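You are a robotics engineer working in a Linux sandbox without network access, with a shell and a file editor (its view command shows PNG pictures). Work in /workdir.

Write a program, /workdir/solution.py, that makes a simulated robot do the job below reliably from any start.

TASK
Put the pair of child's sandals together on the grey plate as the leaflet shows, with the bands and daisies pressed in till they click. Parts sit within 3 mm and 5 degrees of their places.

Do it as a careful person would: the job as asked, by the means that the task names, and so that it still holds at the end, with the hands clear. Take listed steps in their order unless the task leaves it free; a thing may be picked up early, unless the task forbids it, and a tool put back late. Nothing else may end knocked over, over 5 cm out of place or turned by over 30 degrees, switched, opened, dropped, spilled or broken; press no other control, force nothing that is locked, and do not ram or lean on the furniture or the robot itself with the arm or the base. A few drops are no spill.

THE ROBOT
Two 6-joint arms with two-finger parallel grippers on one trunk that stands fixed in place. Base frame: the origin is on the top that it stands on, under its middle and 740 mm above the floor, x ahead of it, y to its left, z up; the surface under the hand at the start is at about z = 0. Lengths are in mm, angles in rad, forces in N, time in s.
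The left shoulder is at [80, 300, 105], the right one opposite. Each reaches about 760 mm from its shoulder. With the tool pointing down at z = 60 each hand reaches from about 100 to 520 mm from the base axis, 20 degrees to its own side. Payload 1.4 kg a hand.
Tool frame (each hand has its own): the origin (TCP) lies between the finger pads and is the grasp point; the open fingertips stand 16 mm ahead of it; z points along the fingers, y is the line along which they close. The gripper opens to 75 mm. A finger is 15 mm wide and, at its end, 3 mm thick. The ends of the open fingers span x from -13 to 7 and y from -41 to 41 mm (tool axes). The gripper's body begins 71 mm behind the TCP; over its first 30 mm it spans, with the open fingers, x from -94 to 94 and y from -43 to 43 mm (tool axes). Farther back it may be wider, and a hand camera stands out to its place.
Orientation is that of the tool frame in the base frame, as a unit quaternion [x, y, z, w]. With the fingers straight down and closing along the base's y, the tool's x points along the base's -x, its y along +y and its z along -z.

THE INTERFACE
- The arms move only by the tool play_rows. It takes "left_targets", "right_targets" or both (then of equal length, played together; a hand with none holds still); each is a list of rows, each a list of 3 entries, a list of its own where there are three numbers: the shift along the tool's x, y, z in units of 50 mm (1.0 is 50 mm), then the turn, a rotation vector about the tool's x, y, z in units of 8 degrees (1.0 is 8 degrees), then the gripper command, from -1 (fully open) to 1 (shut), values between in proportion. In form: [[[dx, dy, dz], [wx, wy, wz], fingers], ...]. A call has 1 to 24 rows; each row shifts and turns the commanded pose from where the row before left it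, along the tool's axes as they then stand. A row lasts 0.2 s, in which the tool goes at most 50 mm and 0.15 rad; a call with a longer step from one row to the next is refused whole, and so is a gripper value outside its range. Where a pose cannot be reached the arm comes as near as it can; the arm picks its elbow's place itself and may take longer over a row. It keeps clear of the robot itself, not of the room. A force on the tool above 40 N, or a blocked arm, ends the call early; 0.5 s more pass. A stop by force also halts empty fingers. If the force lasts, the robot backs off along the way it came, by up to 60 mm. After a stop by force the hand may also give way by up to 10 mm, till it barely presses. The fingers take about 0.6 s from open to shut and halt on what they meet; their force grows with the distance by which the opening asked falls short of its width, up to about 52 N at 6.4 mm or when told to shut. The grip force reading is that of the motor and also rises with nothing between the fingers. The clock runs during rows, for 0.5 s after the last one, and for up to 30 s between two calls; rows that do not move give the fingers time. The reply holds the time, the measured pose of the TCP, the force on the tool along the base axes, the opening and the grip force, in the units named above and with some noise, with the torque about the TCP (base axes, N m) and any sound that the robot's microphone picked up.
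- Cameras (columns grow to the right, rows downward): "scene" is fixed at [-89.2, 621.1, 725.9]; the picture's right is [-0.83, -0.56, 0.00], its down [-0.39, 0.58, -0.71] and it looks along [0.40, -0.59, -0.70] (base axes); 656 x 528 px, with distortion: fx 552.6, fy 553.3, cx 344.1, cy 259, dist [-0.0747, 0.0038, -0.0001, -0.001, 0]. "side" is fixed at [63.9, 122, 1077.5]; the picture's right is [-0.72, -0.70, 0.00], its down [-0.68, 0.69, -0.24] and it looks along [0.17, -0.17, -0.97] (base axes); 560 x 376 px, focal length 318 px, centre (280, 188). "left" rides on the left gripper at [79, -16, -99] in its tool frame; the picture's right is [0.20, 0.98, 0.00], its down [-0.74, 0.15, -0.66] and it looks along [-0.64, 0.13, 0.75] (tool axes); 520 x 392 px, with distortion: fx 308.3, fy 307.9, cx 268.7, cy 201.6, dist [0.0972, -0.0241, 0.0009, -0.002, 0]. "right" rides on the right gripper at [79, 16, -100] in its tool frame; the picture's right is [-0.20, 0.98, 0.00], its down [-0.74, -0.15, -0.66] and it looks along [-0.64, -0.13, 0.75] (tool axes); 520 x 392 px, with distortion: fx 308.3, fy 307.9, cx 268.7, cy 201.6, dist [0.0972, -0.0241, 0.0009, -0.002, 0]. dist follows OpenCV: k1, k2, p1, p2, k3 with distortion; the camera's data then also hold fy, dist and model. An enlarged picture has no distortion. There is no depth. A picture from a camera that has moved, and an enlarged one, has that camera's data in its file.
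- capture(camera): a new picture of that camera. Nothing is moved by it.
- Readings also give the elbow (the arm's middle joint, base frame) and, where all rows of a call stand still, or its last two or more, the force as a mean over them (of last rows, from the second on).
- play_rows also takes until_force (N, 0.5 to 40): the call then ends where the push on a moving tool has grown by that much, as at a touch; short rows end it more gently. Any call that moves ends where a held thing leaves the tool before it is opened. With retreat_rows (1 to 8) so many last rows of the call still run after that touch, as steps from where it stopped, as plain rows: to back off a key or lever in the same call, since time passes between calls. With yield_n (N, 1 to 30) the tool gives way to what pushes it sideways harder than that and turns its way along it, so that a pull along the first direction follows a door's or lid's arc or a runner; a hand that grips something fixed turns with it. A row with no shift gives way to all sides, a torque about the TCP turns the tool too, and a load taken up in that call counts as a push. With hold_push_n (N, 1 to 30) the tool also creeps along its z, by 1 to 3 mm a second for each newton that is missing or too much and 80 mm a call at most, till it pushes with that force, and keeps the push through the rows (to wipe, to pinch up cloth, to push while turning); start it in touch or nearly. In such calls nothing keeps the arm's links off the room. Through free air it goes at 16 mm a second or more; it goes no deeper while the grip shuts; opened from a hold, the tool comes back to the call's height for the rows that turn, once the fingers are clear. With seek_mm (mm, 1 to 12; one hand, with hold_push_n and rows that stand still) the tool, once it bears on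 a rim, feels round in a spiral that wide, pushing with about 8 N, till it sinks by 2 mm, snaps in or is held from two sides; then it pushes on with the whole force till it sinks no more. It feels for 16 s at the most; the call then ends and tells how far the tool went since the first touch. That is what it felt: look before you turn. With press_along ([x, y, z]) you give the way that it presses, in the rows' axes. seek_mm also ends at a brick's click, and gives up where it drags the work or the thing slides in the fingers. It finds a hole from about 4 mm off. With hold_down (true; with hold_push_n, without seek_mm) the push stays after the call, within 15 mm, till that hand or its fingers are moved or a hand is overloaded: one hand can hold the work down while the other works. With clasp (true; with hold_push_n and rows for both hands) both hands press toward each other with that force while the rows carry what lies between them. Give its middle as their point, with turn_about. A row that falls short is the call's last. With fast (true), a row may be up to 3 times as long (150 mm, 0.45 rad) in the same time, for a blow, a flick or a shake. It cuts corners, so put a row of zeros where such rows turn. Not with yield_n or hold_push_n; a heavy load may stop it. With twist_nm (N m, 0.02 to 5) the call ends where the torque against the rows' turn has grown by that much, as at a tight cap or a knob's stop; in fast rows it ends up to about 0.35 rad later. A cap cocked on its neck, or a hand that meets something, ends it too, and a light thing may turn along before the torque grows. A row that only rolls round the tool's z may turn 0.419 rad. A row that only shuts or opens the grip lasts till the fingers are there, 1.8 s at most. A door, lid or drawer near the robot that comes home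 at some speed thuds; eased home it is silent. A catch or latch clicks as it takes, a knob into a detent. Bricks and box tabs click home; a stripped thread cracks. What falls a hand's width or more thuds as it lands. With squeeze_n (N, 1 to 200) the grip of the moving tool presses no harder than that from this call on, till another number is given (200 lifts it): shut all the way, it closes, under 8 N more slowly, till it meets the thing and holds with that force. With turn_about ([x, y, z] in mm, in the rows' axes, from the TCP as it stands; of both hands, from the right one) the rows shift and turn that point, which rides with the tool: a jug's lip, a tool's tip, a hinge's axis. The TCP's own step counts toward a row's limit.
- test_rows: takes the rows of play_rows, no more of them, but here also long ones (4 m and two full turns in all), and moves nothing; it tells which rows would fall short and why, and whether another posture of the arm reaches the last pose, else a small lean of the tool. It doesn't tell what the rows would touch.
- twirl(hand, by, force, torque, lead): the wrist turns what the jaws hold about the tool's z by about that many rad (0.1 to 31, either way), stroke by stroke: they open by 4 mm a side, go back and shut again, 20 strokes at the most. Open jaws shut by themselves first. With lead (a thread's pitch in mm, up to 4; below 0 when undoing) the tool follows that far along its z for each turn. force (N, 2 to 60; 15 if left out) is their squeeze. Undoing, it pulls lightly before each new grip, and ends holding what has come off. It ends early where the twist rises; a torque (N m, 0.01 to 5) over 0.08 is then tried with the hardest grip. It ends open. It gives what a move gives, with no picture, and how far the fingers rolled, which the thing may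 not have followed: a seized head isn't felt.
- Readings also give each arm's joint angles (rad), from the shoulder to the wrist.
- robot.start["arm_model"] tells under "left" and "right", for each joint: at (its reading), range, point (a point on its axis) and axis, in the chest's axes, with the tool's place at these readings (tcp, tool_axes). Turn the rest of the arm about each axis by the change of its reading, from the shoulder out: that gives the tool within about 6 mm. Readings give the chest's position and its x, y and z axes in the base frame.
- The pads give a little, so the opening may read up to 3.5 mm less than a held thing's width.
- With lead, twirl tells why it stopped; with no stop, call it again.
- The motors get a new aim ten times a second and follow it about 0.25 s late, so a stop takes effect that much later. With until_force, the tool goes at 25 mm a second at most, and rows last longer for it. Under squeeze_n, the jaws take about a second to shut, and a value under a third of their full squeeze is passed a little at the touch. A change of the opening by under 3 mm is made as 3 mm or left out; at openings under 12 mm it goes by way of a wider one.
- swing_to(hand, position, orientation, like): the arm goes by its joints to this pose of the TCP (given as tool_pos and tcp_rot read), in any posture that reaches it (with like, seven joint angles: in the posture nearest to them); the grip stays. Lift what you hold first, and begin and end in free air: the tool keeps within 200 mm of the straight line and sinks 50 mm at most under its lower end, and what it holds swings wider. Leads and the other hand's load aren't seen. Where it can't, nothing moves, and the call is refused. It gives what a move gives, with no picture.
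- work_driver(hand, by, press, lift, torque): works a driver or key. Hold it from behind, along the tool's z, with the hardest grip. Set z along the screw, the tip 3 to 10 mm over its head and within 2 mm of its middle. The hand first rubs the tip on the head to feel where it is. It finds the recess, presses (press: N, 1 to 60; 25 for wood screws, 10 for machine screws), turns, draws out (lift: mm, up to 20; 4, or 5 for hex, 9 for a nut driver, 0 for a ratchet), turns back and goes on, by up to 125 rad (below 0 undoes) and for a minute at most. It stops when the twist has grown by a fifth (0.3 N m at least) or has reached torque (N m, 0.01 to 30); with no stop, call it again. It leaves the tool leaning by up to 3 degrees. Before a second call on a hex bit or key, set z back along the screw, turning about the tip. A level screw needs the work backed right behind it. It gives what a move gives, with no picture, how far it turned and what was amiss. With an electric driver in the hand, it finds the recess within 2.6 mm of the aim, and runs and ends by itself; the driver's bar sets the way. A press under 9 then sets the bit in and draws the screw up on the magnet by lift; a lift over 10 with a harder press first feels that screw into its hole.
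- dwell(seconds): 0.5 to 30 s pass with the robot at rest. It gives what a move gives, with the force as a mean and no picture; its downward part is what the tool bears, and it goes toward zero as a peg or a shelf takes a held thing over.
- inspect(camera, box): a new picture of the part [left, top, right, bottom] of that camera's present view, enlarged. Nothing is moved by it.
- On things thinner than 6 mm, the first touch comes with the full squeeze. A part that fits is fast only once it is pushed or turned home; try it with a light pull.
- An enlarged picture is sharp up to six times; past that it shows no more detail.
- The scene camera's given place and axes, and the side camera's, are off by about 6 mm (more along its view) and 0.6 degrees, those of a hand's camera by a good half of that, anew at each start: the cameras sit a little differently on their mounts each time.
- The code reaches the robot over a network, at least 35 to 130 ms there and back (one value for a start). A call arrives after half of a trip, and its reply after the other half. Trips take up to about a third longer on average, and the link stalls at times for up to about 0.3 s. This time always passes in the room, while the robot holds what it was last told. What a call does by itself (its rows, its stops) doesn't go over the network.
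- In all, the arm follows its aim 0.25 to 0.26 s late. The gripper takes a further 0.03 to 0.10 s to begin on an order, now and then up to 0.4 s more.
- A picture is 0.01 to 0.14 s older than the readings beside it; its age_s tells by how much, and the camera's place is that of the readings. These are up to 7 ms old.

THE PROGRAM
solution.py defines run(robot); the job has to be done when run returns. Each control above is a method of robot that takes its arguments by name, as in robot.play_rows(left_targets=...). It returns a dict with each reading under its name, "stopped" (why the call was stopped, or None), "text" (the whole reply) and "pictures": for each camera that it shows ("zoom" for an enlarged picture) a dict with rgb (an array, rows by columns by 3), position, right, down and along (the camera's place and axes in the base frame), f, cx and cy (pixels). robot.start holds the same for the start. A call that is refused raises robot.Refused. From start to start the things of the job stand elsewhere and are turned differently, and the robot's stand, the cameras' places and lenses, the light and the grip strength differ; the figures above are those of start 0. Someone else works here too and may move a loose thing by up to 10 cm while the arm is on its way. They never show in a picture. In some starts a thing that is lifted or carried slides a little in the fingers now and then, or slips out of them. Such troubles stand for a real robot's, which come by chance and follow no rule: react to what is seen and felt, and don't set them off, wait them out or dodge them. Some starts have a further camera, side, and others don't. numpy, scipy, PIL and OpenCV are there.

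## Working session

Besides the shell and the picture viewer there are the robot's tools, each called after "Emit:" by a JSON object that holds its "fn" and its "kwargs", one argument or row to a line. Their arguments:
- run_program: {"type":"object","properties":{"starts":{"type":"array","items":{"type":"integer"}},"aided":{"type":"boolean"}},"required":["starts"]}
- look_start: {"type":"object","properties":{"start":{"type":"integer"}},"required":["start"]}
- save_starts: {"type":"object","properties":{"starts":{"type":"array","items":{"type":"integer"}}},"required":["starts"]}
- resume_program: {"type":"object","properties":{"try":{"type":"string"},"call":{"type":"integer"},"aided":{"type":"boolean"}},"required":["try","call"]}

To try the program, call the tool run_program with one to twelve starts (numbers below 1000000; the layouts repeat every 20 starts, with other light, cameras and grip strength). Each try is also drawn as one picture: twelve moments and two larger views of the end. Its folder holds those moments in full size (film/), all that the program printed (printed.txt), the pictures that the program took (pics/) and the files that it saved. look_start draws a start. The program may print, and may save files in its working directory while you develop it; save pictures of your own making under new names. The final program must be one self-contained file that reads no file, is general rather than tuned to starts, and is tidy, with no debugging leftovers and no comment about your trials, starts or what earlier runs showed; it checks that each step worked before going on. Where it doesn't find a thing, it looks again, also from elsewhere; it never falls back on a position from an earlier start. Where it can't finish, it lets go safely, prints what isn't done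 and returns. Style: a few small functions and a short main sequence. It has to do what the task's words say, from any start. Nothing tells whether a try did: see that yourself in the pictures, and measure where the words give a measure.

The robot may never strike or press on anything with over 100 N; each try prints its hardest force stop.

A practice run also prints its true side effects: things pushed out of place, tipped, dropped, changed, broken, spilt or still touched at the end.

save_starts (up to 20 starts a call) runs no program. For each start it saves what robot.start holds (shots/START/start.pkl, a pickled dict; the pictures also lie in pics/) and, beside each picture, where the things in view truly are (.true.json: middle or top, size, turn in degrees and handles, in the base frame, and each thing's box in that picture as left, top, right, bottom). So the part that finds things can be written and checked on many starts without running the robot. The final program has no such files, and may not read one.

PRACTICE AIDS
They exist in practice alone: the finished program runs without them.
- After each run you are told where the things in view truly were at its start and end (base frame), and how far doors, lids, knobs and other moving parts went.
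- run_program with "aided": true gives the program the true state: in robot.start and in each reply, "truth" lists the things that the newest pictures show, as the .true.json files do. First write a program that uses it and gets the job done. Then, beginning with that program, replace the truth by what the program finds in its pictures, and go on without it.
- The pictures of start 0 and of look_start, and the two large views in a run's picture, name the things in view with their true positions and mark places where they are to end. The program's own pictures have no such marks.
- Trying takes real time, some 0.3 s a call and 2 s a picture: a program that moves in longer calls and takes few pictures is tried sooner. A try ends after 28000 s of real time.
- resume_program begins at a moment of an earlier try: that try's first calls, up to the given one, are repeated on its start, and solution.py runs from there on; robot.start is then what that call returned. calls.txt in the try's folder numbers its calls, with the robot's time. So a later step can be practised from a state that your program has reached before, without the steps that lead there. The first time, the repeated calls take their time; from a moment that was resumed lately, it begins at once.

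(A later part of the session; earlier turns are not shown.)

View /workdir/runs/002_start1/pics/000_scene.png

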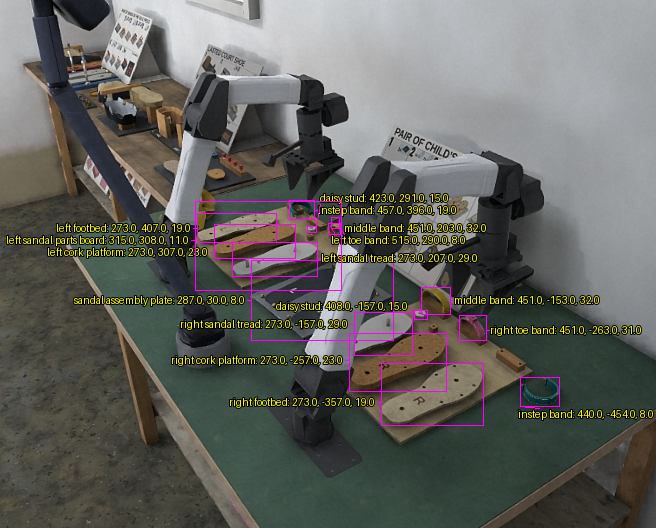

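```bash
cd /workdir; cat > show_starts.py <<'E'
import json,glob,sys
for s in map(int,sys.argv[1:]):
    seen={}
    for c in ['scene','side','left','right']:
        try: d=json.load(open(f'shots/{s}/pics/000_{c}.true.json'))
        except: continue
        for t in d['things']:
            seen[(t['name'],tuple(t.get('centre',[0])))]=t
    print('--',s)
    for k,t in seen.items():
        if 'size' not in t: print(t); continue
        if 'cork' in t['name'] or 'footbed' in t['name']: 
            if t['tilt']==0: continue
        print('  %-24s'%t['name'],[int(v) for v in t['centre']],t['yaw'],t['tilt'], {a:b for a,b in t.items() if a not in ('name','centre','size','yaw','tilt','foot_top_z','box')} or '')
E
python3 show_starts.py 11 12 13 14 15 16 17 18 19
```

```text
-- 11
  sandal assembly plate    [280, 25, 8] -90.0 0 
  left sandal tread        [238, 200, 29] 4.0 0 
  right sandal tread       [286, -135, 26] 6.0 17 
  instep band              [469, 457, 9] -135.0 92 
  middle band              [503, 278, 8] 41.0 90 
  left toe band            [451, 313, 31] 0.0 0 
  daisy stud               [399, 152, 7] -155.0 27 
  instep band              [508, -333, 30] -98.0 175 
  middle band              [466, -171, 22] 5.0 177 
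  right toe band           [430, -310, 16] -179.0 91 
  daisy stud               [383, -209, 21] -84.0 0 
  left sandal parts board  [315, 308, 11] -90.0 0 
-- 12
  sandal assembly plate    [329, -65, 8] -93.0 0 
  left sandal tread        [322, 49, 25] 159.0 5 
  right sandal tread       [323, -261, 29] -2.0 0 
  instep band              [500, 353, 13] -154.0 91 
  middle band              [501, 103, 32] 0.0 0 
  left toe band            [501, 213, 31] 0.0 0 
  daisy stud               [450, 158, 21] -90.0 0 
  instep band              [535, -446, 13] -12.0 98 
  middle band              [501, -262, 32] -2.0 0 
  right toe band           [498, -372, 31] -2.0 0 
  daisy stud               [464, -238, 15] 91.0 0 
  right sandal parts board [362, -363, 11] -92.0 0 
-- 13
  sandal assembly plate    [269, 27, 8] -95.0 0 
  left sandal tread        [264, 206, 29] 0.0 0 
  right sandal tread       [260, -164, 29] 0.0 0 
  instep band              [443, 415, 40] 0.0 0 
  middle band              [442, 200, 32] 0.0 0 
  left toe band            [465, 310, 19] -9.0 23 
  daisy stud               [398, 300, 15] -11.0 0 
  instep band              [497, -394, 8] -28.0 90 
  middle band              [438, -161, 32] 0.0 0 
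  right toe band           [502, -189, 8] 163.0 91 
  daisy stud               [387, -215, 21] -90.0 0 
  left sandal parts board  [307, 306, 11] -90.0 0 
-- 14
  sandal assembly plate    [257, 34, 8] -94.0 0 
  left sandal tread        [208, 158, 25] -163.0 7 
  right sandal tread       [222, -133, 25] -22.0 11 
  instep band              [451, 418, 40] 0.0 0 
  middle band              [435, 113, 8] 17.0 90 
  left toe band            [489, 341, 21] 180.0 146 
  daisy stud               [422, 311, 15] -135.0 0 
  instep band              [455, -385, 21] 179.0 46 
  middle band              [435, -170, 32] -1.0 0 
  right toe band           [434, -279, 31] -1.0 0 
  daisy stud               [383, -184, 15] 53.0 0 
  left sandal parts board  [315, 308, 11] -90.0 0 
-- 15
  sandal assembly plate    [312, 128, 8] -95.0 0 
  left sandal tread        [323, 307, 29] 0.0 0 
  right sandal tread       [306, -66, 29] 2.0 0 
  instep band              [497, 557, 20] 102.0 83 
  middle band              [501, 303, 32] 0.0 0 
  left toe band            [501, 413, 31] 0.0 0 
  daisy stud               [462, 364, 17] -68.0 41 
  instep band              [539, -123, 8] -160.0 90 
  middle band              [483, -54, 32] 2.0 0 
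  right toe band           [465, -134, 16] -100.0 91 
  daisy stud               [461, -274, 15] 96.0 0 
{'name': 'duster', 'centre': [264.0, 655.0, 19.0], 'corners': [[177.0, 686.0, 11.0], [175.0, 601.0, 20.0], [312.0, 626.0, 18.0], [344.0, 706.0, 26.0]], 'top_z': 59.0, 'own_corners': [[333.0, 700.0, 1.0], [312.0, 626.0, 18.0], [174.0, 604.0, 1.0], [177.0, 686.0, 11.0]], 'lies_open': 0.24}
-- 16
  sandal assembly plate    [280, 75, 8] -90.0 0 
  left sandal tread        [273, 257, 29] 0.0 0 
  right sandal tread       [196, -82, 26] -172.0 13 
  instep band              [431, 548, 8] 102.0 90 
  middle band              [437, 231, 16] 83.0 90 
  left toe band            [487, 351, 9] -104.0 93 
  daisy stud               [411, 362, 15] -34.0 0 
  instep band              [446, -359, 20] 74.0 84 
  middle band              [451, -103, 32] 0.0 0 
  right toe band           [465, -242, 22] -19.0 51 
  daisy stud               [355, -81, 15] -132.0 0 
  left sandal parts board  [315, 358, 11] -90.0 0 
-- 17
  sandal assembly plate    [259, 124, 8] -82.0 0 
  left sandal tread        [273, 307, 29] 0.0 0 
  right sandal tread       [246, -39, 29] 15.0 0 
  instep band              [536, 444, 17] -69.0 86 
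  middle band              [451, 303, 32] 0.0 0 
  left toe band            [541, 425, 8] -69.0 92 
  daisy stud               [400, 358, 21] -90.0 0 
  instep band              [470, -336, 8] -62.0 91 
  middle band              [451, -53, 32] 0.0 0 
  right toe band           [440, -206, 16] -174.0 91 
  daisy stud               [424, -144, 14] 53.0 27 
{'name': 'duster', 'centre': [214.0, 655.0, 19.0], 'corners': [[127.0, 686.0, 11.0], [125.0, 601.0, 20.0], [262.0, 626.0, 18.0], [294.0, 706.0, 26.0]], 'top_z': 59.0, 'own_corners': [[283.0, 700.0, 1.0], [262.0, 626.0, 18.0], [124.0, 604.0, 1.0], [127.0, 686.0, 11.0]], 'lies_open': 0.24}
-- 18
  sandal assembly plate    [280, -75, 8] -90.0 0 
  left sandal tread        [273, 107, 29] 0.0 0 
  right sandal tread       [262, -255, 29] 2.0 0 
  instep band              [451, 318, 40] 0.0 0 
  middle band              [437, 56, 16] 90.0 113 
  left toe band            [457, -55, 8] -105.0 91 
  daisy stud               [400, 158, 21] -90.0 0 
  instep band              [459, -517, 13] -86.0 98 
  middle band              [440, -243, 32] 2.0 0 
  right toe band           [445, -353, 31] 2.0 0 
  daisy stud               [391, -300, 21] -88.0 0 
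  right sandal parts board [308, -354, 11] -88.0 0 
-- 19
  sandal assembly plate    [271, 135, 8] -92.0 0 
  left sandal tread        [273, 307, 29] 0.0 0 
  right sandal tread       [273, -57, 29] 0.0 0 
  instep band              [446, 548, 20] -98.0 67 
  middle band              [451, 303, 32] 0.0 0 
  left toe band            [499, 433, 8] 71.0 91 
  daisy stud               [400, 358, 21] -90.0 0 
  instep band              [484, -336, 8] -64.0 90 
  middle band              [451, -53, 32] 0.0 0 
  right toe band           [451, -163, 31] 0.0 0 
  daisy stud               [409, -52, 15] -123.0 0 
  left sandal parts board  [315, 408, 11] -90.0 0 
```

```bash
cd /workdir; python3 -c "
import pickle,numpy as np
from PIL import Image
for s in range(20):
    d=pickle.load(open(f'shots/{s}/start.pkl','rb'))
    P=d['pictures']
    print(s,list(P),P['scene']['position'],P['scene']['f'],P['scene']['rgb'].shape,P['left']['f'],P['left']['rgb'].shape,P['left']['position'],P['right']['position'],d['left_tool_pos'],d['chest position'], P['side']['position'] if 'side' in P else '')
for k in range(2):
    ims=[Image.open(f'shots/{s}/pics/000_scene.png').resize((492,396)) for s in range(k*12,min(20,k*12+12))]
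    W=Image.new('RGB',(492*4,396*3))
    for i,m in enumerate(ims): W.paste(m,(492*(i%4),396*(i//4)))
    W.save(f'pics/scenes{k}.png')
"
```

```text
0 ['scene', 'right', 'left', 'side'] [-89.2 621.1 725.9] 552.6 (528, 656, 3) 308.3 (392, 520, 3) [319.1 280.4 229.1] [ 320.  -279.8  229.8] [399.3, 296.3, 130.4] [-0.1, 0.0, 105.2] [  63.9  122.  1077.5]
1 ['scene', 'right', 'left', 'side'] [ -339.  -1004.    804.3] 677.4 (528, 656, 3) 308.3 (392, 520, 3) [320.8 281.  228.8] [ 320.5 -281.7  229.7] [400.1, 296.4, 130.6] [-0.0, -0.1, 104.9] [-85. 514. 907.]
2 ['scene', 'right', 'left', 'side'] [   5.9 -621.8  941.4] 592.1 (528, 656, 3) 308.3 (392, 520, 3) [320.7 279.9 223.8] [ 319.5 -280.8  230. ] [399.6, 296.3, 125.5] [0.0, 0.0, 105.0] [-365.8  652.4 1202.8]
3 ['scene', 'right', 'left', 'side'] [ -72.2 -958.4  996.8] 677.4 (528, 656, 3) 308.3 (392, 520, 3) [320.3 279.6 215. ] [ 319.  -280.7  229.8] [399.4, 296.3, 116.5] [0.0, 0.0, 104.9] [-488.   807.6  926.3]
4 ['scene', 'right', 'left', 'side'] [ -738.2 -1104.7  1001.2] 677.4 (528, 656, 3) 308.3 (392, 520, 3) [320.2 279.6 228.7] [ 319.1 -280.5  229.7] [399.5, 296.3, 130.2] [-0.1, -0.0, 104.9] [-292.6 -621.2  640.5]
5 ['scene', 'right', 'left', 'side'] [-175.8 -585.2  825.7] 520.7 (528, 656, 3) 308.3 (392, 520, 3) [319.5 279.4 228.7] [ 319.4 -280.   230. ] [399.7, 296.2, 130.1] [-0.0, -0.1, 105.1] [-411.  -856.8 1514.2]
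6 ['scene', 'right', 'left', 'side'] [-201.2 -659.4 1139. ] 677.4 (528, 656, 3) 308.3 (392, 520, 3) [320.5 279.8 218.5] [ 319.  -280.9  230.1] [399.5, 296.3, 120.1] [0.2, -0.1, 105.0] [ 593.9  851.  1139.1]
7 ['scene', 'right', 'left', 'side'] [-365.3 -986.  1308.7] 677.4 (528, 656, 3) 308.3 (392, 520, 3) [319.  280.5 213.4] [ 320.2 -282.2  229.8] [399.8, 296.2, 115.1] [0.1, -0.1, 105.1] [-121.3 -620.6  638.8]
8 ['scene', 'right', 'left', 'side'] [-209.2 -665.7  701.3] 526.9 (528, 656, 3) 308.3 (392, 520, 3) [320.2 280.  227.2] [ 317.6 -280.2  231.7] [399.6, 296.7, 129.0] [-0.0, 0.1, 105.0] [  -1.3 -215.9 1072.6]
9 ['scene', 'right', 'left', 'side'] [-134.4  655.5 1246.8] 677.4 (528, 656, 3) 308.3 (392, 520, 3) [320.8 280.5 221.7] [ 319.9 -281.3  229.8] [400.1, 296.3, 123.1] [0.3, 0.0, 105.0] [ -48.9 -466.8  928.8]
10 ['scene', 'right', 'left', 'side'] [  607.5 -1034.9  1047.6] 632.3 (528, 656, 3) 308.3 (392, 520, 3) [320.4 280.5 218.9] [ 319.4 -281.1  229.8] [399.3, 296.4, 120.4] [0.1, 0.2, 105.0] [-300.3  755.8 1047.6]
11 ['scene', 'right', 'left', 'side'] [ -304.7 -1195.8  1193.8] 677.4 (528, 656, 3) 308.3 (392, 520, 3) [319.9 281.6 219.6] [ 320.9 -281.2  229.8] [399.3, 296.7, 121.1] [-0.1, 0.1, 105.0] [  48.   133.7 1098.9]
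12 ['scene', 'right', 'left', 'side'] [-467.1 1056.7 1215.2] 677.4 (528, 656, 3) 308.3 (392, 520, 3) [319.7 280.7 221.3] [ 320.6 -279.8  229.8] [399.8, 296.5, 122.9] [0.0, -0.1, 105.0] [ 522.7 -938.4 1132.5]
13 ['scene', 'right', 'left', 'side'] [-148.1 -734.5  643.4] 553.4 (528, 656, 3) 308.3 (392, 520, 3) [320.5 280.8 228.6] [ 320.2 -281.1  229.9] [399.5, 296.0, 130.2] [0.1, 0.2, 104.9] [-106.9  508.4  924.5]
14 ['scene', 'right', 'left', 'side'] [-288.3  972.3 1479.3] 677.4 (528, 656, 3) 308.3 (392, 520, 3) [320.6 280.2 221.9] [ 319.1 -281.3  230.2] [399.3, 296.6, 123.5] [-0.1, -0.1, 105.0] [-25.4 509.1 945. ]
15 ['scene', 'right', 'left', 'side'] [403.  857.5 784.3] 462.8 (528, 656, 3) 308.3 (392, 520, 3) [111.3 507.8 234.1] [ 319.8 -281.2  230. ] [188.7, 524.1, 133.9] [0.0, 0.2, 105.0] [ -493.  -1319.6  1589. ]
16 ['scene', 'right', 'left', 'side'] [-392.1 -685.7 1063.4] 677.4 (528, 656, 3) 308.3 (392, 520, 3) [319.  280.2 228.9] [ 319.8 -279.8  229.9] [399.5, 296.6, 130.5] [-0.0, -0.1, 105.1] [  4.3 613.3 991.4]
17 ['scene', 'right', 'left', 'side'] [ -517.7 -1495.   1518. ] 677.4 (528, 656, 3) 308.3 (392, 520, 3) [139.9 592.8 196.9] [ 319.  -280.2  229.8] [217.7, 610.5, 96.9] [0.0, -0.0, 105.0] [-433.7  955.8  927.9]
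18 ['scene', 'right', 'left', 'side'] [-259.2  363.6  864.1] 613.9 (528, 656, 3) 308.3 (392, 520, 3) [320.6 280.1 231.3] [ 319.6 -280.6  229.9] [399.9, 296.3, 132.7] [0.2, 0.1, 105.0] [-658.2  722.8 1387.7]
19 ['scene', 'right', 'left', 'side'] [ 290.5  218.7 1188. ] 466.5 (528, 656, 3) 308.3 (392, 520, 3) [319.9 279.6 235. ] [ 319.6 -280.1  229.7] [399.9, 296.5, 136.7] [0.1, 0.0, 104.9] [-285.7 -946.8 1480. ]
```

View /workdir/pics/scenes0.png

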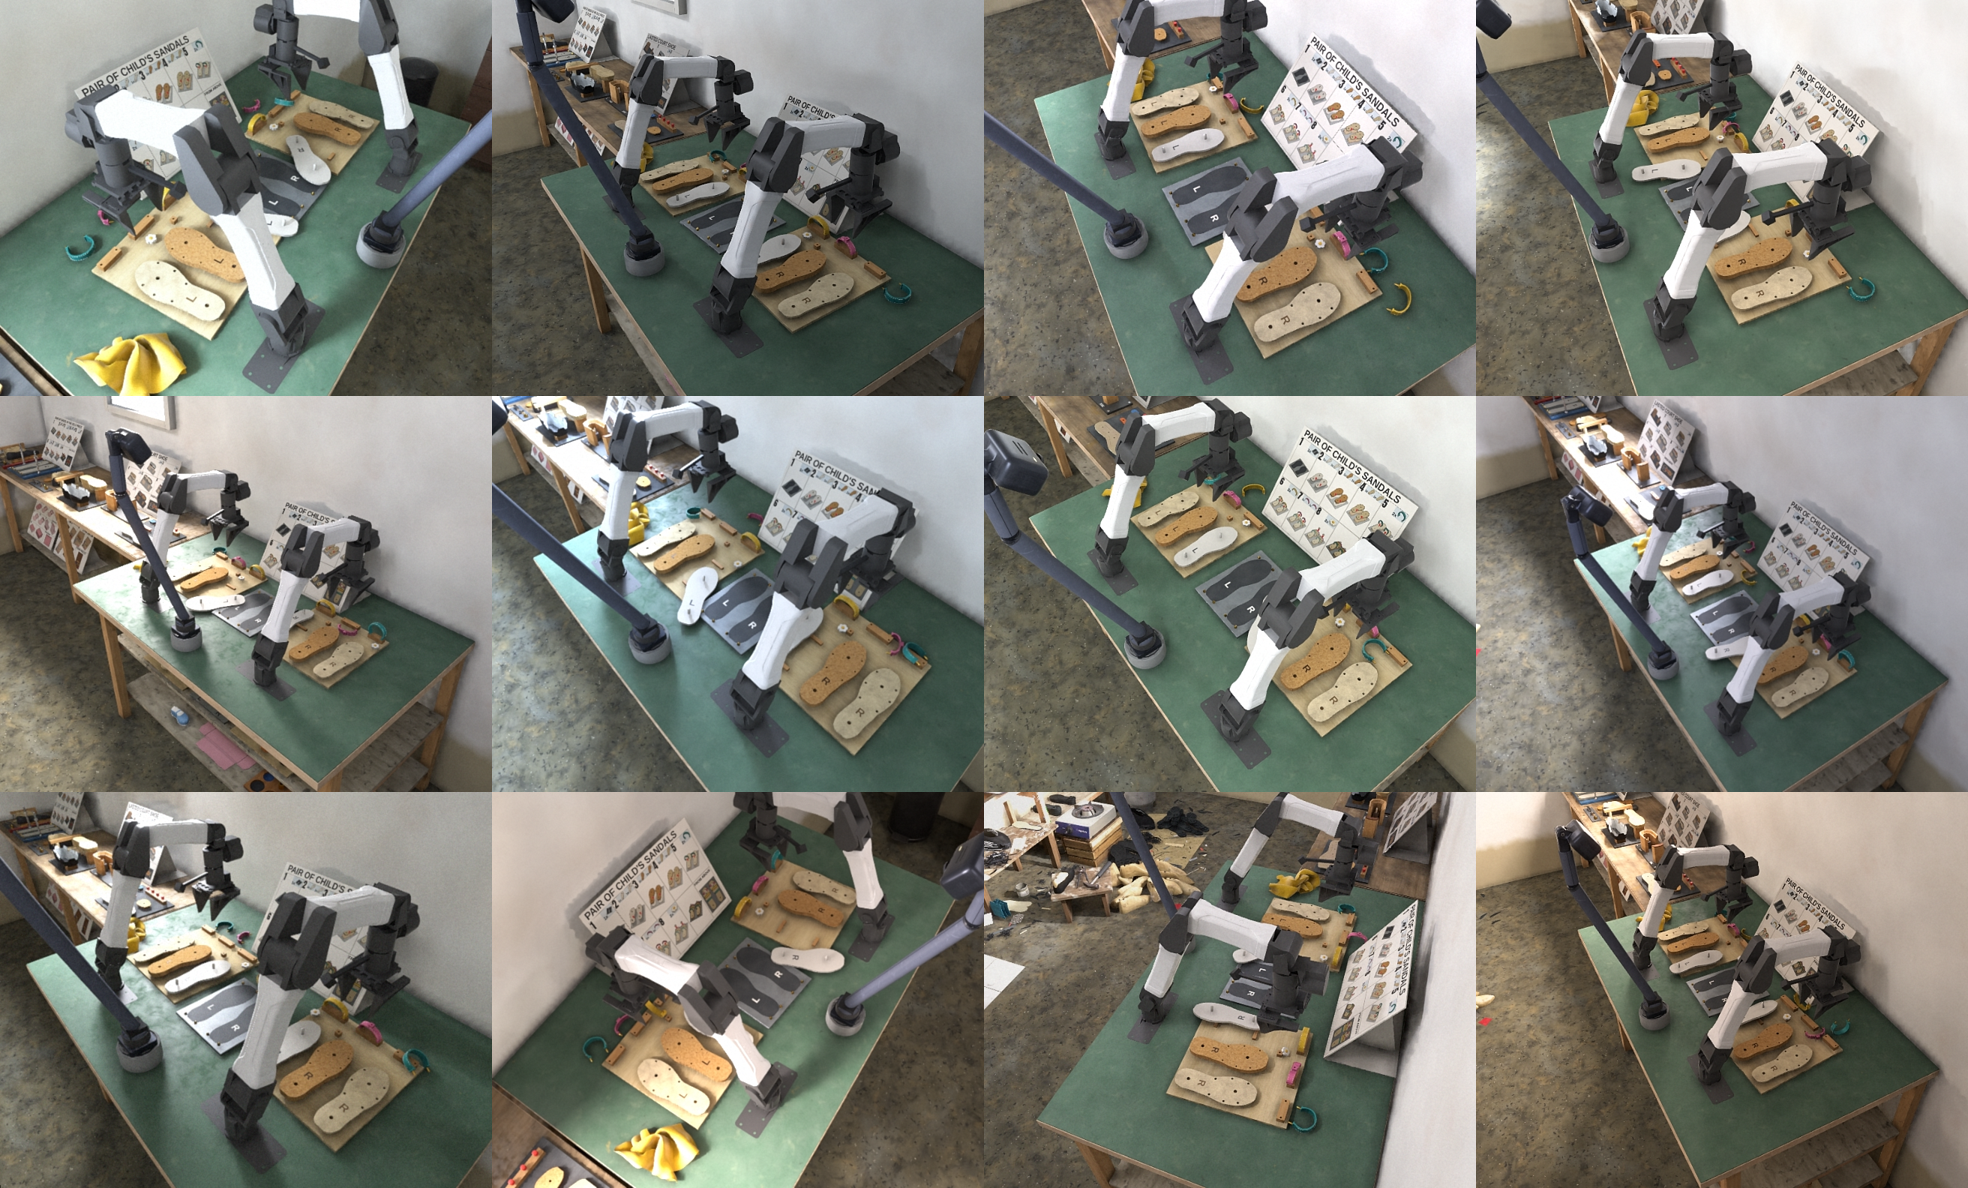

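```bash
cd /workdir; cat > solution.py <<'E'
import numpy as np, pickle
from scipy.spatial.transform import Rotation as Rot
np.set_printoptions(precision=2, suppress=True)
def pose(r,h): return np.array(r[h+'_tool_pos']), Rot.from_quat(r[h+'_tcp_rot']).as_matrix()
def rows(p0,R0,p1,R1,g,step=40,astep=0.14):
    rv=Rot.from_matrix(R0.T@R1).as_rotvec()
    n=int(max(1,np.ceil(np.linalg.norm(p1-p0)/step),np.ceil(np.linalg.norm(rv)/astep)))
    out=[];R=R0
    for i in range(n):
        out.append([list(R.T@(p1-p0)/n/50),list(np.degrees(rv/n)/8),g]); R=R@Rot.from_rotvec(rv/n).as_matrix()
    return out
DOWN=np.diag([-1.,1,-1])
def ori(yaw=0,pitch=0,roll=0): return Rot.from_euler('ZYX',[yaw,pitch,roll],degrees=True).as_matrix()@DOWN
def run(robot):
    r=robot.start
    print([m for m in dir(robot) if not m.startswith('__')])
    def go(h,p,R,g=-1):
        nonlocal r
        r=robot.play_rows(**{h+'_targets':rows(*pose(r,h),np.array(p,float),R,g)})
        print(h,p,r['text'],list(r['pictures']))
    go('left',[300,330,250],ori(0,0))
    go('right',[300,-330,250],ori(0,0))
    robot.capture(camera='scene')
    go('left',[330,60,230],ori(0,-20))
    z=robot.capture(camera='left'); print(z['text'],z.keys())
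    z=robot.inspect(camera='left',box=[130,0,390,196]); print(z['text'],{k:(v.shape if k=='rgb' else v) for k,v in z['pictures']['zoom'].items()})
    go('left',[380,60,230],ori(0,-45))
    robot.capture(camera='left')
    robot.inspect(camera='scene',box=[360,60,620,300])
    robot.inspect(camera='scene',box=[370,100,500,200])
    print(robot.test_rows(left_targets=[[[0,0,5],[0,0,0],-1]]))
E
```

```text
(no output)
```

Emit:
{"fn": "run_program", "kwargs": {
  "starts": [6],
  "aided": true
}}

```text
start 6: the program ran to its end; ended at 6 s after 11 calls; force stops 0; side effects: none; picture: runs/003_start6/film.png
truly, at the start (base frame, mm): sandal assembly plate middle [327.0, -9.0, 8.0], turned -90.0 degrees; left sandal tread middle [319.0, 192.0, 29.0], turned 1.0 degrees; left cork platform middle [317.0, 292.0, 23.0], turned 1.0 degrees; left footbed middle [314.0, 392.0, 19.0], turned 1.0 degrees; right sandal tread middle [292.0, -130.0, 26.0], turned -143.0 degrees; right cork platform middle [320.0, -291.0, 23.0], turned 0.0 degrees; right footbed middle [320.0, -391.0, 19.0], turned 0.0 degrees; instep band middle [500.0, 422.0, 23.0], turned 68.0 degrees; middle band middle [582.0, 305.0, 8.0], turned 63.0 degrees; left toe band middle [494.0, 302.0, 31.0], turned 1.0 degrees; daisy stud middle [471.0, 196.0, 15.0], turned 120.0 degrees; instep band middle [463.0, -355.0, 16.0], turned 59.0 degrees; middle band middle [498.0, -187.0, 32.0], turned 0.0 degrees; right toe band middle [498.0, -297.0, 31.0], turned 0.0 degrees; daisy stud middle [447.0, -242.0, 21.0], turned -90.0 degrees; left sandal parts board middle [359.0, 293.0, 11.0], turned -89.0 degrees
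truly, at the end (base frame, mm): sandal assembly plate middle [327.0, -9.0, 8.0], turned -90.0 degrees; left sandal tread middle [319.0, 192.0, 29.0], turned 1.0 degrees; left cork platform middle [317.0, 292.0, 23.0], turned 1.0 degrees; left footbed middle [314.0, 392.0, 19.0], turned 1.0 degrees; right sandal tread middle [292.0, -130.0, 26.0], turned -143.0 degrees; right cork platform middle [320.0, -291.0, 23.0], turned 0.0 degrees; right footbed middle [320.0, -391.0, 19.0], turned 0.0 degrees; instep band middle [500.0, 422.0, 23.0], turned 68.0 degrees; middle band middle [582.0, 305.0, 8.0], turned 63.0 degrees; left toe band middle [494.0, 302.0, 31.0], turned 1.0 degrees; daisy stud middle [471.0, 196.0, 15.0], turned 120.0 degrees; instep band middle [463.0, -355.0, 16.0], turned 59.0 degrees; middle band middle [498.0, -187.0, 32.0], turned 0.0 degrees; right toe band middle [498.0, -297.0, 31.0], turned 0.0 degrees; daisy stud middle [447.0, -242.0, 21.0], turned -90.0 degrees; right sandal parts board middle [362.0, -292.0, 11.0], turned -90.0 degrees
t the tool's z of: [2.793, -1.396]
chest position: [0.2, -0.1, 105.0]
chest axes: [[1.0, 0.0, 0.0], [0.0, 1.0, 0.0], [0.0, 0.0, 1.0]] []
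{'stopped': None, 'text': 'every row is in reach', 'every row is in reach': '', 'truth': [{'name': 'sandal assembly plate', 'centre': [327.0, -9.0, 8.0], 'size': [200.0, 236.0, 16.0], 'yaw': -90.0, 'tilt': 0, 'foot_top_z': [0.0, 16.0]}, {'name': 'left sandal tread', 'centre': [319.0, 192.0, 29.0], 'size': [210.0, 80.0, 25.0], 'yaw': 1.0, 'tilt': 0, 'foot_top_z': [16.0, 41.0]}, {'name': 'left cork platform', 'centre': [317.0, 292.0, 23.0], 'size': [210.0, 80.0, 14.0], 'yaw': 1.0, 'tilt': 0, 'foot_top_z': [16.0, 30.0]}, {'name': 'left footbed', 'centre': [314.0, 392.0, 19.0], 'size': [210.0, 80.0, 5.0], 'yaw': 1.0, 'tilt': 0, 'foot_top_z': [16.0, 21.0]}, {'name': 'right sandal tread', 'centre': [292.0, -130.0, 26.0], 'size': [210.0, 80.0, 25.0], 'yaw': -143.0, 'tilt': 4, 'foot_top_z': [7.0, 44.0]}, {'name': 'right cork platform', 'centre': [320.0, -291.0, 23.0], 'size': [210.0, 80.0, 14.0], 'yaw': 0.0, 'tilt': 0, 'foot_top_z': [16.0, 30.0]}, {'name': 'right footbed', 'centre': [320.0, -391.0, 19.0], 'size': [210.0, 80.0, 5.0], 'yaw': 0.0, 'tilt': 0, 'foot_top_z': [16.0, 21.0]}, {'name': 'instep band', 'centre': [500.0, 422.0, 23.0], 'size': [16.0, 60.0, 60.0], 'yaw': 68.0, 'tilt': 75, 'foot_top_z': [4.0, 42.0]}, {'name': 'middle band', 'centre': [582.0, 305.0, 8.0], 'size': [16.0, 74.0, 44.0], 'yaw': 63.0, 'tilt': 90, 'foot_top_z': [0.0, 16.0]}, {'name': 'left toe band', 'centre': [494.0, 302.0, 31.0], 'size': [24.0, 67.0, 42.0], 'yaw': 1.0, 'tilt': 0, 'foot_top_z': [10.0, 52.0]}, {'name': 'daisy stud', 'centre': [471.0, 196.0, 15.0], 'size': [24.0, 24.0, 14.0], 'yaw': 120.0, 'tilt': 0, 'foot_top_z': [8.0, 22.0]}, {'name': 'instep band', 'centre': [463.0, -355.0, 16.0], 'size': [16.0, 60.0, 60.0], 'yaw': 59.0, 'tilt': 90, 'foot_top_z': [8.0, 24.0]}, {'name': 'middle band',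 'centre': [498.0, -187.0, 32.0], 'size': [16.0, 74.0, 44.0], 'yaw': 0.0, 'tilt': 0, 'foot_top_z': [10.0, 55.0]}, {'name': 'right toe band', 'centre': [498.0, -297.0, 31.0], 'size': [24.0, 67.0, 42.0], 'yaw': 0.0, 'tilt': 0, 'foot_top_z': [10.0, 52.0]}, {'name': 'daisy stud', 'centre': [447.0, -242.0, 21.0], 'size': [24.0, 24.0, 14.0], 'yaw': -90.0, 'tilt': 0, 'foot_top_z': [15.0, 28.0]}, {'name': 'right sandal parts board', 'centre': [362.0, -292.0, 11.0], 'size': [300.0, 310.0, 22.0], 'yaw': -90.0, 'tilt': 0, 'foot_top_z': [0.0, 22.0]}], 'pictures': {}}
```

```bash
cd /workdir/runs/003_start6; ls . pics film; cat calls.txt; cut -c1-400 printed.txt | head -70
```

```text
.:
calls.txt
film
film.png
pics
printed.txt
solution.py

film:
00_0s.png
01_0s.png
02_0s.png
03_2s.png
04_2s.png
05_2s.png
06_2s.png
07_2s.png
08_2s.png
09_6s.png
10_6s.png
11_6s.png

pics:
000_left.json
000_left.png
000_right.json
000_right.png
000_scene.json
000_scene.png
000_side.json
000_side.png
003_scene.json
003_scene.png
005_left.json
005_left.png
006_zoom.json
006_zoom.png
008_left.json
008_left.png
009_zoom.json
009_zoom.png
010_zoom.json
010_zoom.png
1 1.2 s play_rows
2 2.1 s play_rows
3 2.2 s capture
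4 4.2 s play_rows
5 4.2 s capture
6 4.3 s inspect
7 5.8 s play_rows
8 5.8 s capture
9 5.9 s inspect
10 6.0 s inspect
11 6.0 s test_rows
['Refused', '_answer', '_n', 'start']
left [300, 330, 250] clock: 1.2
left_tool_pos: [362.1, 309.4, 168.3]
left_tcp_rot: [-0.008, 1.0, -0.005, 0.006]
left_ft_force: [-0.1, -2.0, -1.9]
left_ft_torque: [0.01, -0.05, 0.03]
left_grip_width: 75.0
left_grip_force: 0.1
left_joint angles: [-0.033, 0.293, 0.0, 1.312, 1.524, 1.56, -0.017]
left_elbow: [155.9, 303.0, 357.9]
left hand out of reach, approached as far as the arm can: row 3 (row 3: joint 4 at its end (1 is at the shoulder); short by 33.0 mm and 0.0 rad)
right_tool_pos: [399.0, -296.3, 130.5]
right_tcp_rot: [0.003, 1.0, 0.004, 0.003]
right_ft_force: [-0.5, 0.0, 0.3]
right_ft_torque: [-0.03, -0.01, -0.01]
right_grip_width: 75.0
right_grip_force: 0.0
right_joint angles: [0.005, 0.433, 0.0, 1.272, 1.429, 1.562, 0.012]
right_elbow: [191.1, -299.1, 344.9]
left joints allow a turn about the tool's z of: [2.094, -2.094]
chest position: [0.2, -0.1, 105.0]
chest axes: [[1.0, 0.0, 0.0], [0.0, 1.0, 0.0], [0.0, 0.0, 1.0]] []
right [300, -330, 250] clock: 2.1
left_tool_pos: [362.1, 309.4, 168.4]
left_tcp_rot: [-0.008, 1.0, -0.005, 0.006]
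left_ft_force: [0.3, -1.3, -2.1]
left_ft_torque: [0.01, -0.05, 0.05]
left_grip_width: 75.0
left_grip_force: 0.0
left_joint angles: [-0.033, 0.293, 0.0, 1.312, 1.524, 1.56, -0.017]
left_elbow: [155.9, 303.0, 357.9]
right_tool_pos: [370.7, -306.0, 165.3]
right_tcp_rot: [0.008, 1.0, 0.003, 0.005]
right_ft_force: [3.5, 0.0, 2.8]
right_ft_torque: [0.0, 0.01, -0.04]
right_grip_width: 75.0
right_grip_force: 0.2
right_joint angles: [-0.023, 0.33, 0.0, 1.278, 1.525, 1.564, -0.007]
right_elbow: [165.0, -301.9, 355.2]
right hand out of reach, approached as far as the arm can: row 2 (row 2: joint 4 at its end (1 is at the shoulder); short by 31.0 mm and 0.0 rad)
right joints allow a turn about the tool's z of: [2.094, -2.094]
chest position: [0.2, -0.1, 105.0]
chest axes: [[1.0, 0.0, 0.0], [0.0, 1.0, 0.0], [0.0, 0.0, 1.0]] []
left [330, 60, 230] clock: 4.2
left_tool_pos: [325.6, 70.3, 227.9]
left_tcp_rot: [0.013, 0.986, -0.011, 0.164]
left_ft_force: [-2.8, 3.5, -3.3]
left_ft_torque: [-0.06, -0.04, -0.06]
left_grip_width: 75.0
left_grip_force: 0.1
left_joint angles: [0.73, 0.286, 0.0, 1.065, 1.525, 1.768, 0.675]
left_elbow: [130.2, 237.0, 358.1]
left hand out of reach, approached as far as the arm can: row 7 (row 7: joint 4 at its end (1 is at the shoulder); short by 14.0 mm and 0.017 rad)
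right_tool_pos: [369.9, -306.4, 165.6]
right_tcp_rot: [0.008, 1.0, 0.003, 0.003]
right_ft_force: [3.5, -0.2, 1.2]
right_ft_torque: [0.02, -0.01, -0.05]
right_grip_width: 75.0
right_grip_force: 0.0
right_joint angles: [-0.024, 0.328, 0.0, 1.278, 1.529, 1.564, -0.009]
right_elbow: [165.0, -301.9, 355.2]
left joints allow a turn about the tool's z of: [0.175, -1.396]
chest position: [0.2, -0.1, 105.0]
chest axes: [[1.0, 0.0, 0.0], [0.0, 1.0, 0.0], [0.0, 0.0, 1.0]] []
taken dict_keys(['stopped', 'text', 'taken', 'truth', 'pictures'])
2.03 times; it has an f, cx and cy of its own {'position': array([219.2,  57.5, 295.5]), 'right': array([-0.17,  0.98, -0.08]), 'down': array([0.49, 0.15, 0.86]), 'along': array([ 0.86,  0.11, -0.5 ]), 'f': 626.6, 'cx': 276.2, 'cy': 398.5, 'age_s': 0.03, 'rgb': (392, 520, 3)}
left [380, 60, 230] clock: 5.8
left_tool_pos: [376.1, 63.5, 226.0]
left_tcp_rot: [-0.006, 0.928, 0.009, 0.371]
left_ft_force: [2.9, -2.8, 3.4]
```

View /workdir/runs/003_start6/pics/005_left.png

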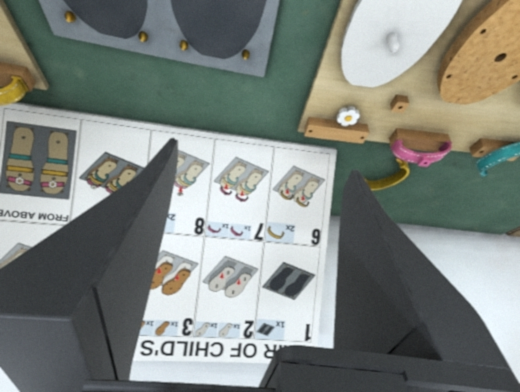

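View /workdir/runs/003_start6/pics/008_left.png

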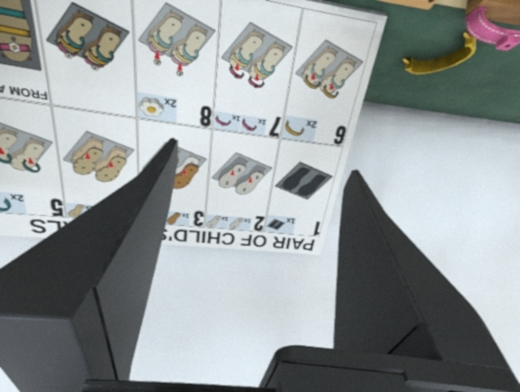

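View /workdir/runs/003_start6/pics/009_zoom.png

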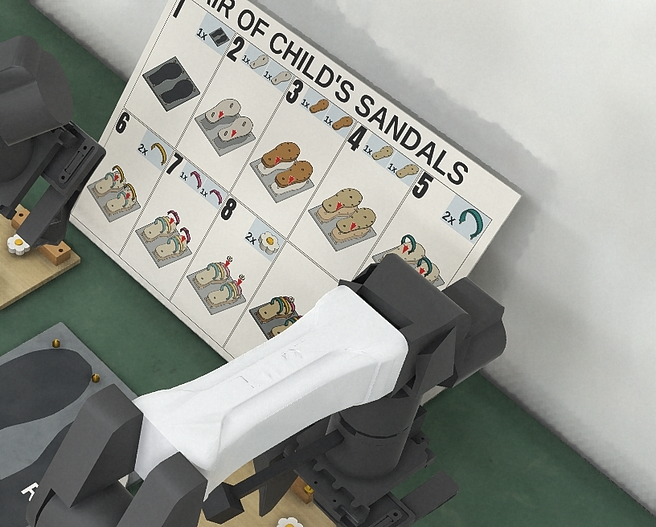

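View /workdir/runs/003_start6/film.png

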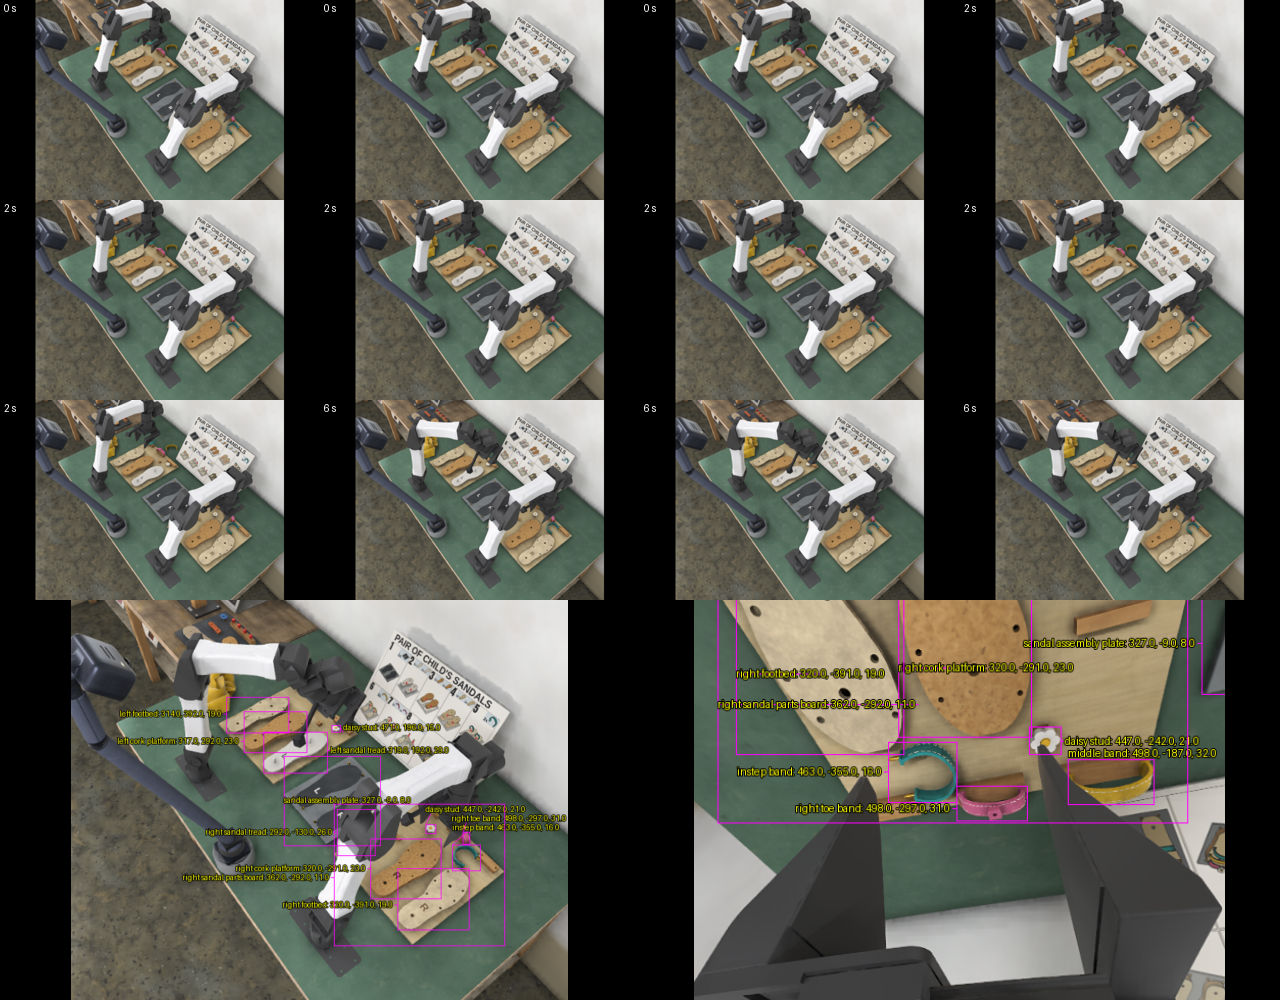

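```bash
cd /workdir; python3 - <<'E'
s=open('solution.py').read()
i=s.index("    go('left',[300,330,250]")
s=s[:i].replace("print(h,p,r['text'],list(r['pictures']))","print(h,p,r[h+'_tool_pos'],r[h+'_joint angles'])")+'''
    def quad(c,boxes):
        for b in boxes: robot.inspect(camera=c,box=b)
    go('left',[330,60,215],ori(0,-25))
    go('left',[370,-20,290],ori(0,-50))
    robot.capture(camera='left')
    quad('left',[[100,0,300,150],[260,0,460,150]])
    go('left',[370,-20,340],ori(0,-62))
    robot.capture(camera='left')
    quad('left',[[100,30,300,180],[260,30,460,180]])
    go('left',[360,-20,250],ori(0,-45))
    robot.capture(camera='left')
    quad('left',[[60,0,260,150],[260,0,460,150]])
    go('left',[330,0,150],ori(0,0))
    robot.capture(camera='left')
    go('left',[250,0,130],ori(0,20))
    robot.capture(camera='left')
    go('left',[330,200,130],ori(0,15))
    robot.capture(camera='left')
    go('left',[330,350,130],ori(0,15))
    robot.capture(camera='left')
    go('left',[500,330,110],ori(0,0))
    robot.capture(camera='left')
'''
open('solution.py','w').write(s)
E
```

```text
(no output)
```

Emit:
{"fn": "run_program", "kwargs": {
  "starts": [6]
}}

```text
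start 6: the program ran to its end; ended at 13 s after 23 calls; force stops 0; side effects: none; picture: runs/004_start6/film.png
truly, at the start (base frame, mm): sandal assembly plate middle [327.0, -9.0, 8.0], turned -90.0 degrees; left sandal tread middle [319.0, 192.0, 29.0], turned 1.0 degrees; left cork platform middle [317.0, 292.0, 23.0], turned 1.0 degrees; left footbed middle [314.0, 392.0, 19.0], turned 1.0 degrees; right sandal tread middle [292.0, -130.0, 26.0], turned -143.0 degrees; right cork platform middle [320.0, -291.0, 23.0], turned 0.0 degrees; right footbed middle [320.0, -391.0, 19.0], turned 0.0 degrees; instep band middle [500.0, 422.0, 23.0], turned 68.0 degrees; middle band middle [582.0, 305.0, 8.0], turned 63.0 degrees; left toe band middle [494.0, 302.0, 31.0], turned 1.0 degrees; daisy stud middle [471.0, 196.0, 15.0], turned 120.0 degrees; instep band middle [463.0, -355.0, 16.0], turned 59.0 degrees; middle band middle [498.0, -187.0, 32.0], turned 0.0 degrees; right toe band middle [498.0, -297.0, 31.0], turned 0.0 degrees; daisy stud middle [447.0, -242.0, 21.0], turned -90.0 degrees; left sandal parts board middle [359.0, 293.0, 11.0], turned -89.0 degrees
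truly, at the end (base frame, mm): sandal assembly plate middle [327.0, -9.0, 8.0], turned -90.0 degrees; left sandal tread middle [319.0, 192.0, 29.0], turned 1.0 degrees; left cork platform middle [317.0, 292.0, 23.0], turned 1.0 degrees; left footbed middle [314.0, 392.0, 19.0], turned 1.0 degrees; right sandal tread middle [292.0, -130.0, 26.0], turned -143.0 degrees; right cork platform middle [320.0, -291.0, 23.0], turned 0.0 degrees; right footbed middle [320.0, -391.0, 19.0], turned 0.0 degrees; instep band middle [500.0, 422.0, 23.0], turned 68.0 degrees; middle band middle [582.0, 305.0, 8.0], turned 63.0 degrees; left toe band middle [494.0, 302.0, 31.0], turned 1.0 degrees; daisy stud middle [471.0, 196.0, 15.0], turned 120.0 degrees; instep band middle [463.0, -355.0, 16.0], turned 59.0 degrees; middle band middle [498.0, -187.0, 32.0], turned 0.0 degrees; right toe band middle [498.0, -297.0, 31.0], turned 0.0 degrees; daisy stud middle [447.0, -242.0, 21.0], turned -90.0 degrees; left sandal parts board middle [359.0, 293.0, 11.0], turned -89.0 degrees
['Refused', '_answer', '_n', 'start']
left [330, 60, 215] [329.4, 56.6, 214.8] [0.785, 0.229, 0.0, 1.21, 1.37, 1.85, 0.712]
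left [370, -20, 290] [371.5, -20.4, 288.6] [0.986, 0.51, 0.0, 0.63, 1.436, 2.269, 0.791]
left [370, -20, 340] [366.9, -17.6, 334.3] [1.051, 0.426, 0.0, 0.677, 1.323, 2.44, 0.7]
left [360, -20, 250] [368.4, -16.9, 259.9] [0.981, 0.412, 0.0, 0.901, 1.292, 2.248, 0.791]
left [330, 0, 150] [348.1, -11.8, 192.7] [0.85, 0.571, 0.0, 0.798, 1.511, 1.826, 0.826]
left [250, 0, 130] [335.8, -9.5, 181.5] [0.848, 0.559, 0.0, 0.859, 1.513, 1.777, 0.826]
left [330, 200, 130] [331.0, 120.4, 148.8] [0.506, 0.394, 0.0, 1.264, 1.52, 1.55, 0.525]
left [330, 350, 130] [329.7, 224.5, 137.2] [0.216, 0.323, 0.0, 1.436, 1.524, 1.534, 0.225]
left [500, 330, 110] [417.7, 274.8, 120.7] [0.054, 0.578, 0.0, 1.105, 1.508, 1.552, 0.056]
```

```bash
cd /workdir; cat > mont.py <<'E'
import sys
from PIL import Image, ImageDraw
# usage: mont.py out cols scale rot files...
out,cols,scale,rot=sys.argv[1],int(sys.argv[2]),float(sys.argv[3]),int(sys.argv[4])
fs=sys.argv[5:]
ims=[Image.open(f).convert('RGB') for f in fs]
ims=[m.resize((int(m.width*scale),int(m.height*scale)),Image.LANCZOS).rotate(rot) for m in ims]
w=max(m.width for m in ims);h=max(m.height for m in ims)
W=Image.new('RGB',(w*min(cols,len(ims)),h*((len(ims)+cols-1)//cols)))
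for i,(m,f) in enumerate(zip(ims,fs)):
    ImageDraw.Draw(m).text((2,2),f.split('/')[-1][:-4],fill=(255,0,255))
    W.paste(m,(w*(i%cols),h*(i//cols)))
W.save(out)
E
ls runs/004_start6/pics/*.png; python3 mont.py pics/m.png 3 1 180 runs/004_start6/pics/*_zoom.png;  python3 mont.py pics/m2.png 3 1 180 runs/004_start6/pics/*[1-9]_left.png runs/004_start6/pics/0[1-9]0_left.png
```

```text
runs/004_start6/pics/000_left.png
runs/004_start6/pics/000_right.png
runs/004_start6/pics/000_scene.png
runs/004_start6/pics/000_side.png
runs/004_start6/pics/003_left.png
runs/004_start6/pics/004_zoom.png
runs/004_start6/pics/005_zoom.png
runs/004_start6/pics/007_left.png
runs/004_start6/pics/008_zoom.png
runs/004_start6/pics/009_zoom.png
runs/004_start6/pics/012_left.png
runs/004_start6/pics/013_zoom.png
runs/004_start6/pics/014_zoom.png
runs/004_start6/pics/016_left.png
runs/004_start6/pics/018_left.png
runs/004_start6/pics/020_left.png
runs/004_start6/pics/023_left.png
runs/004_start6/pics/025_left.png
```

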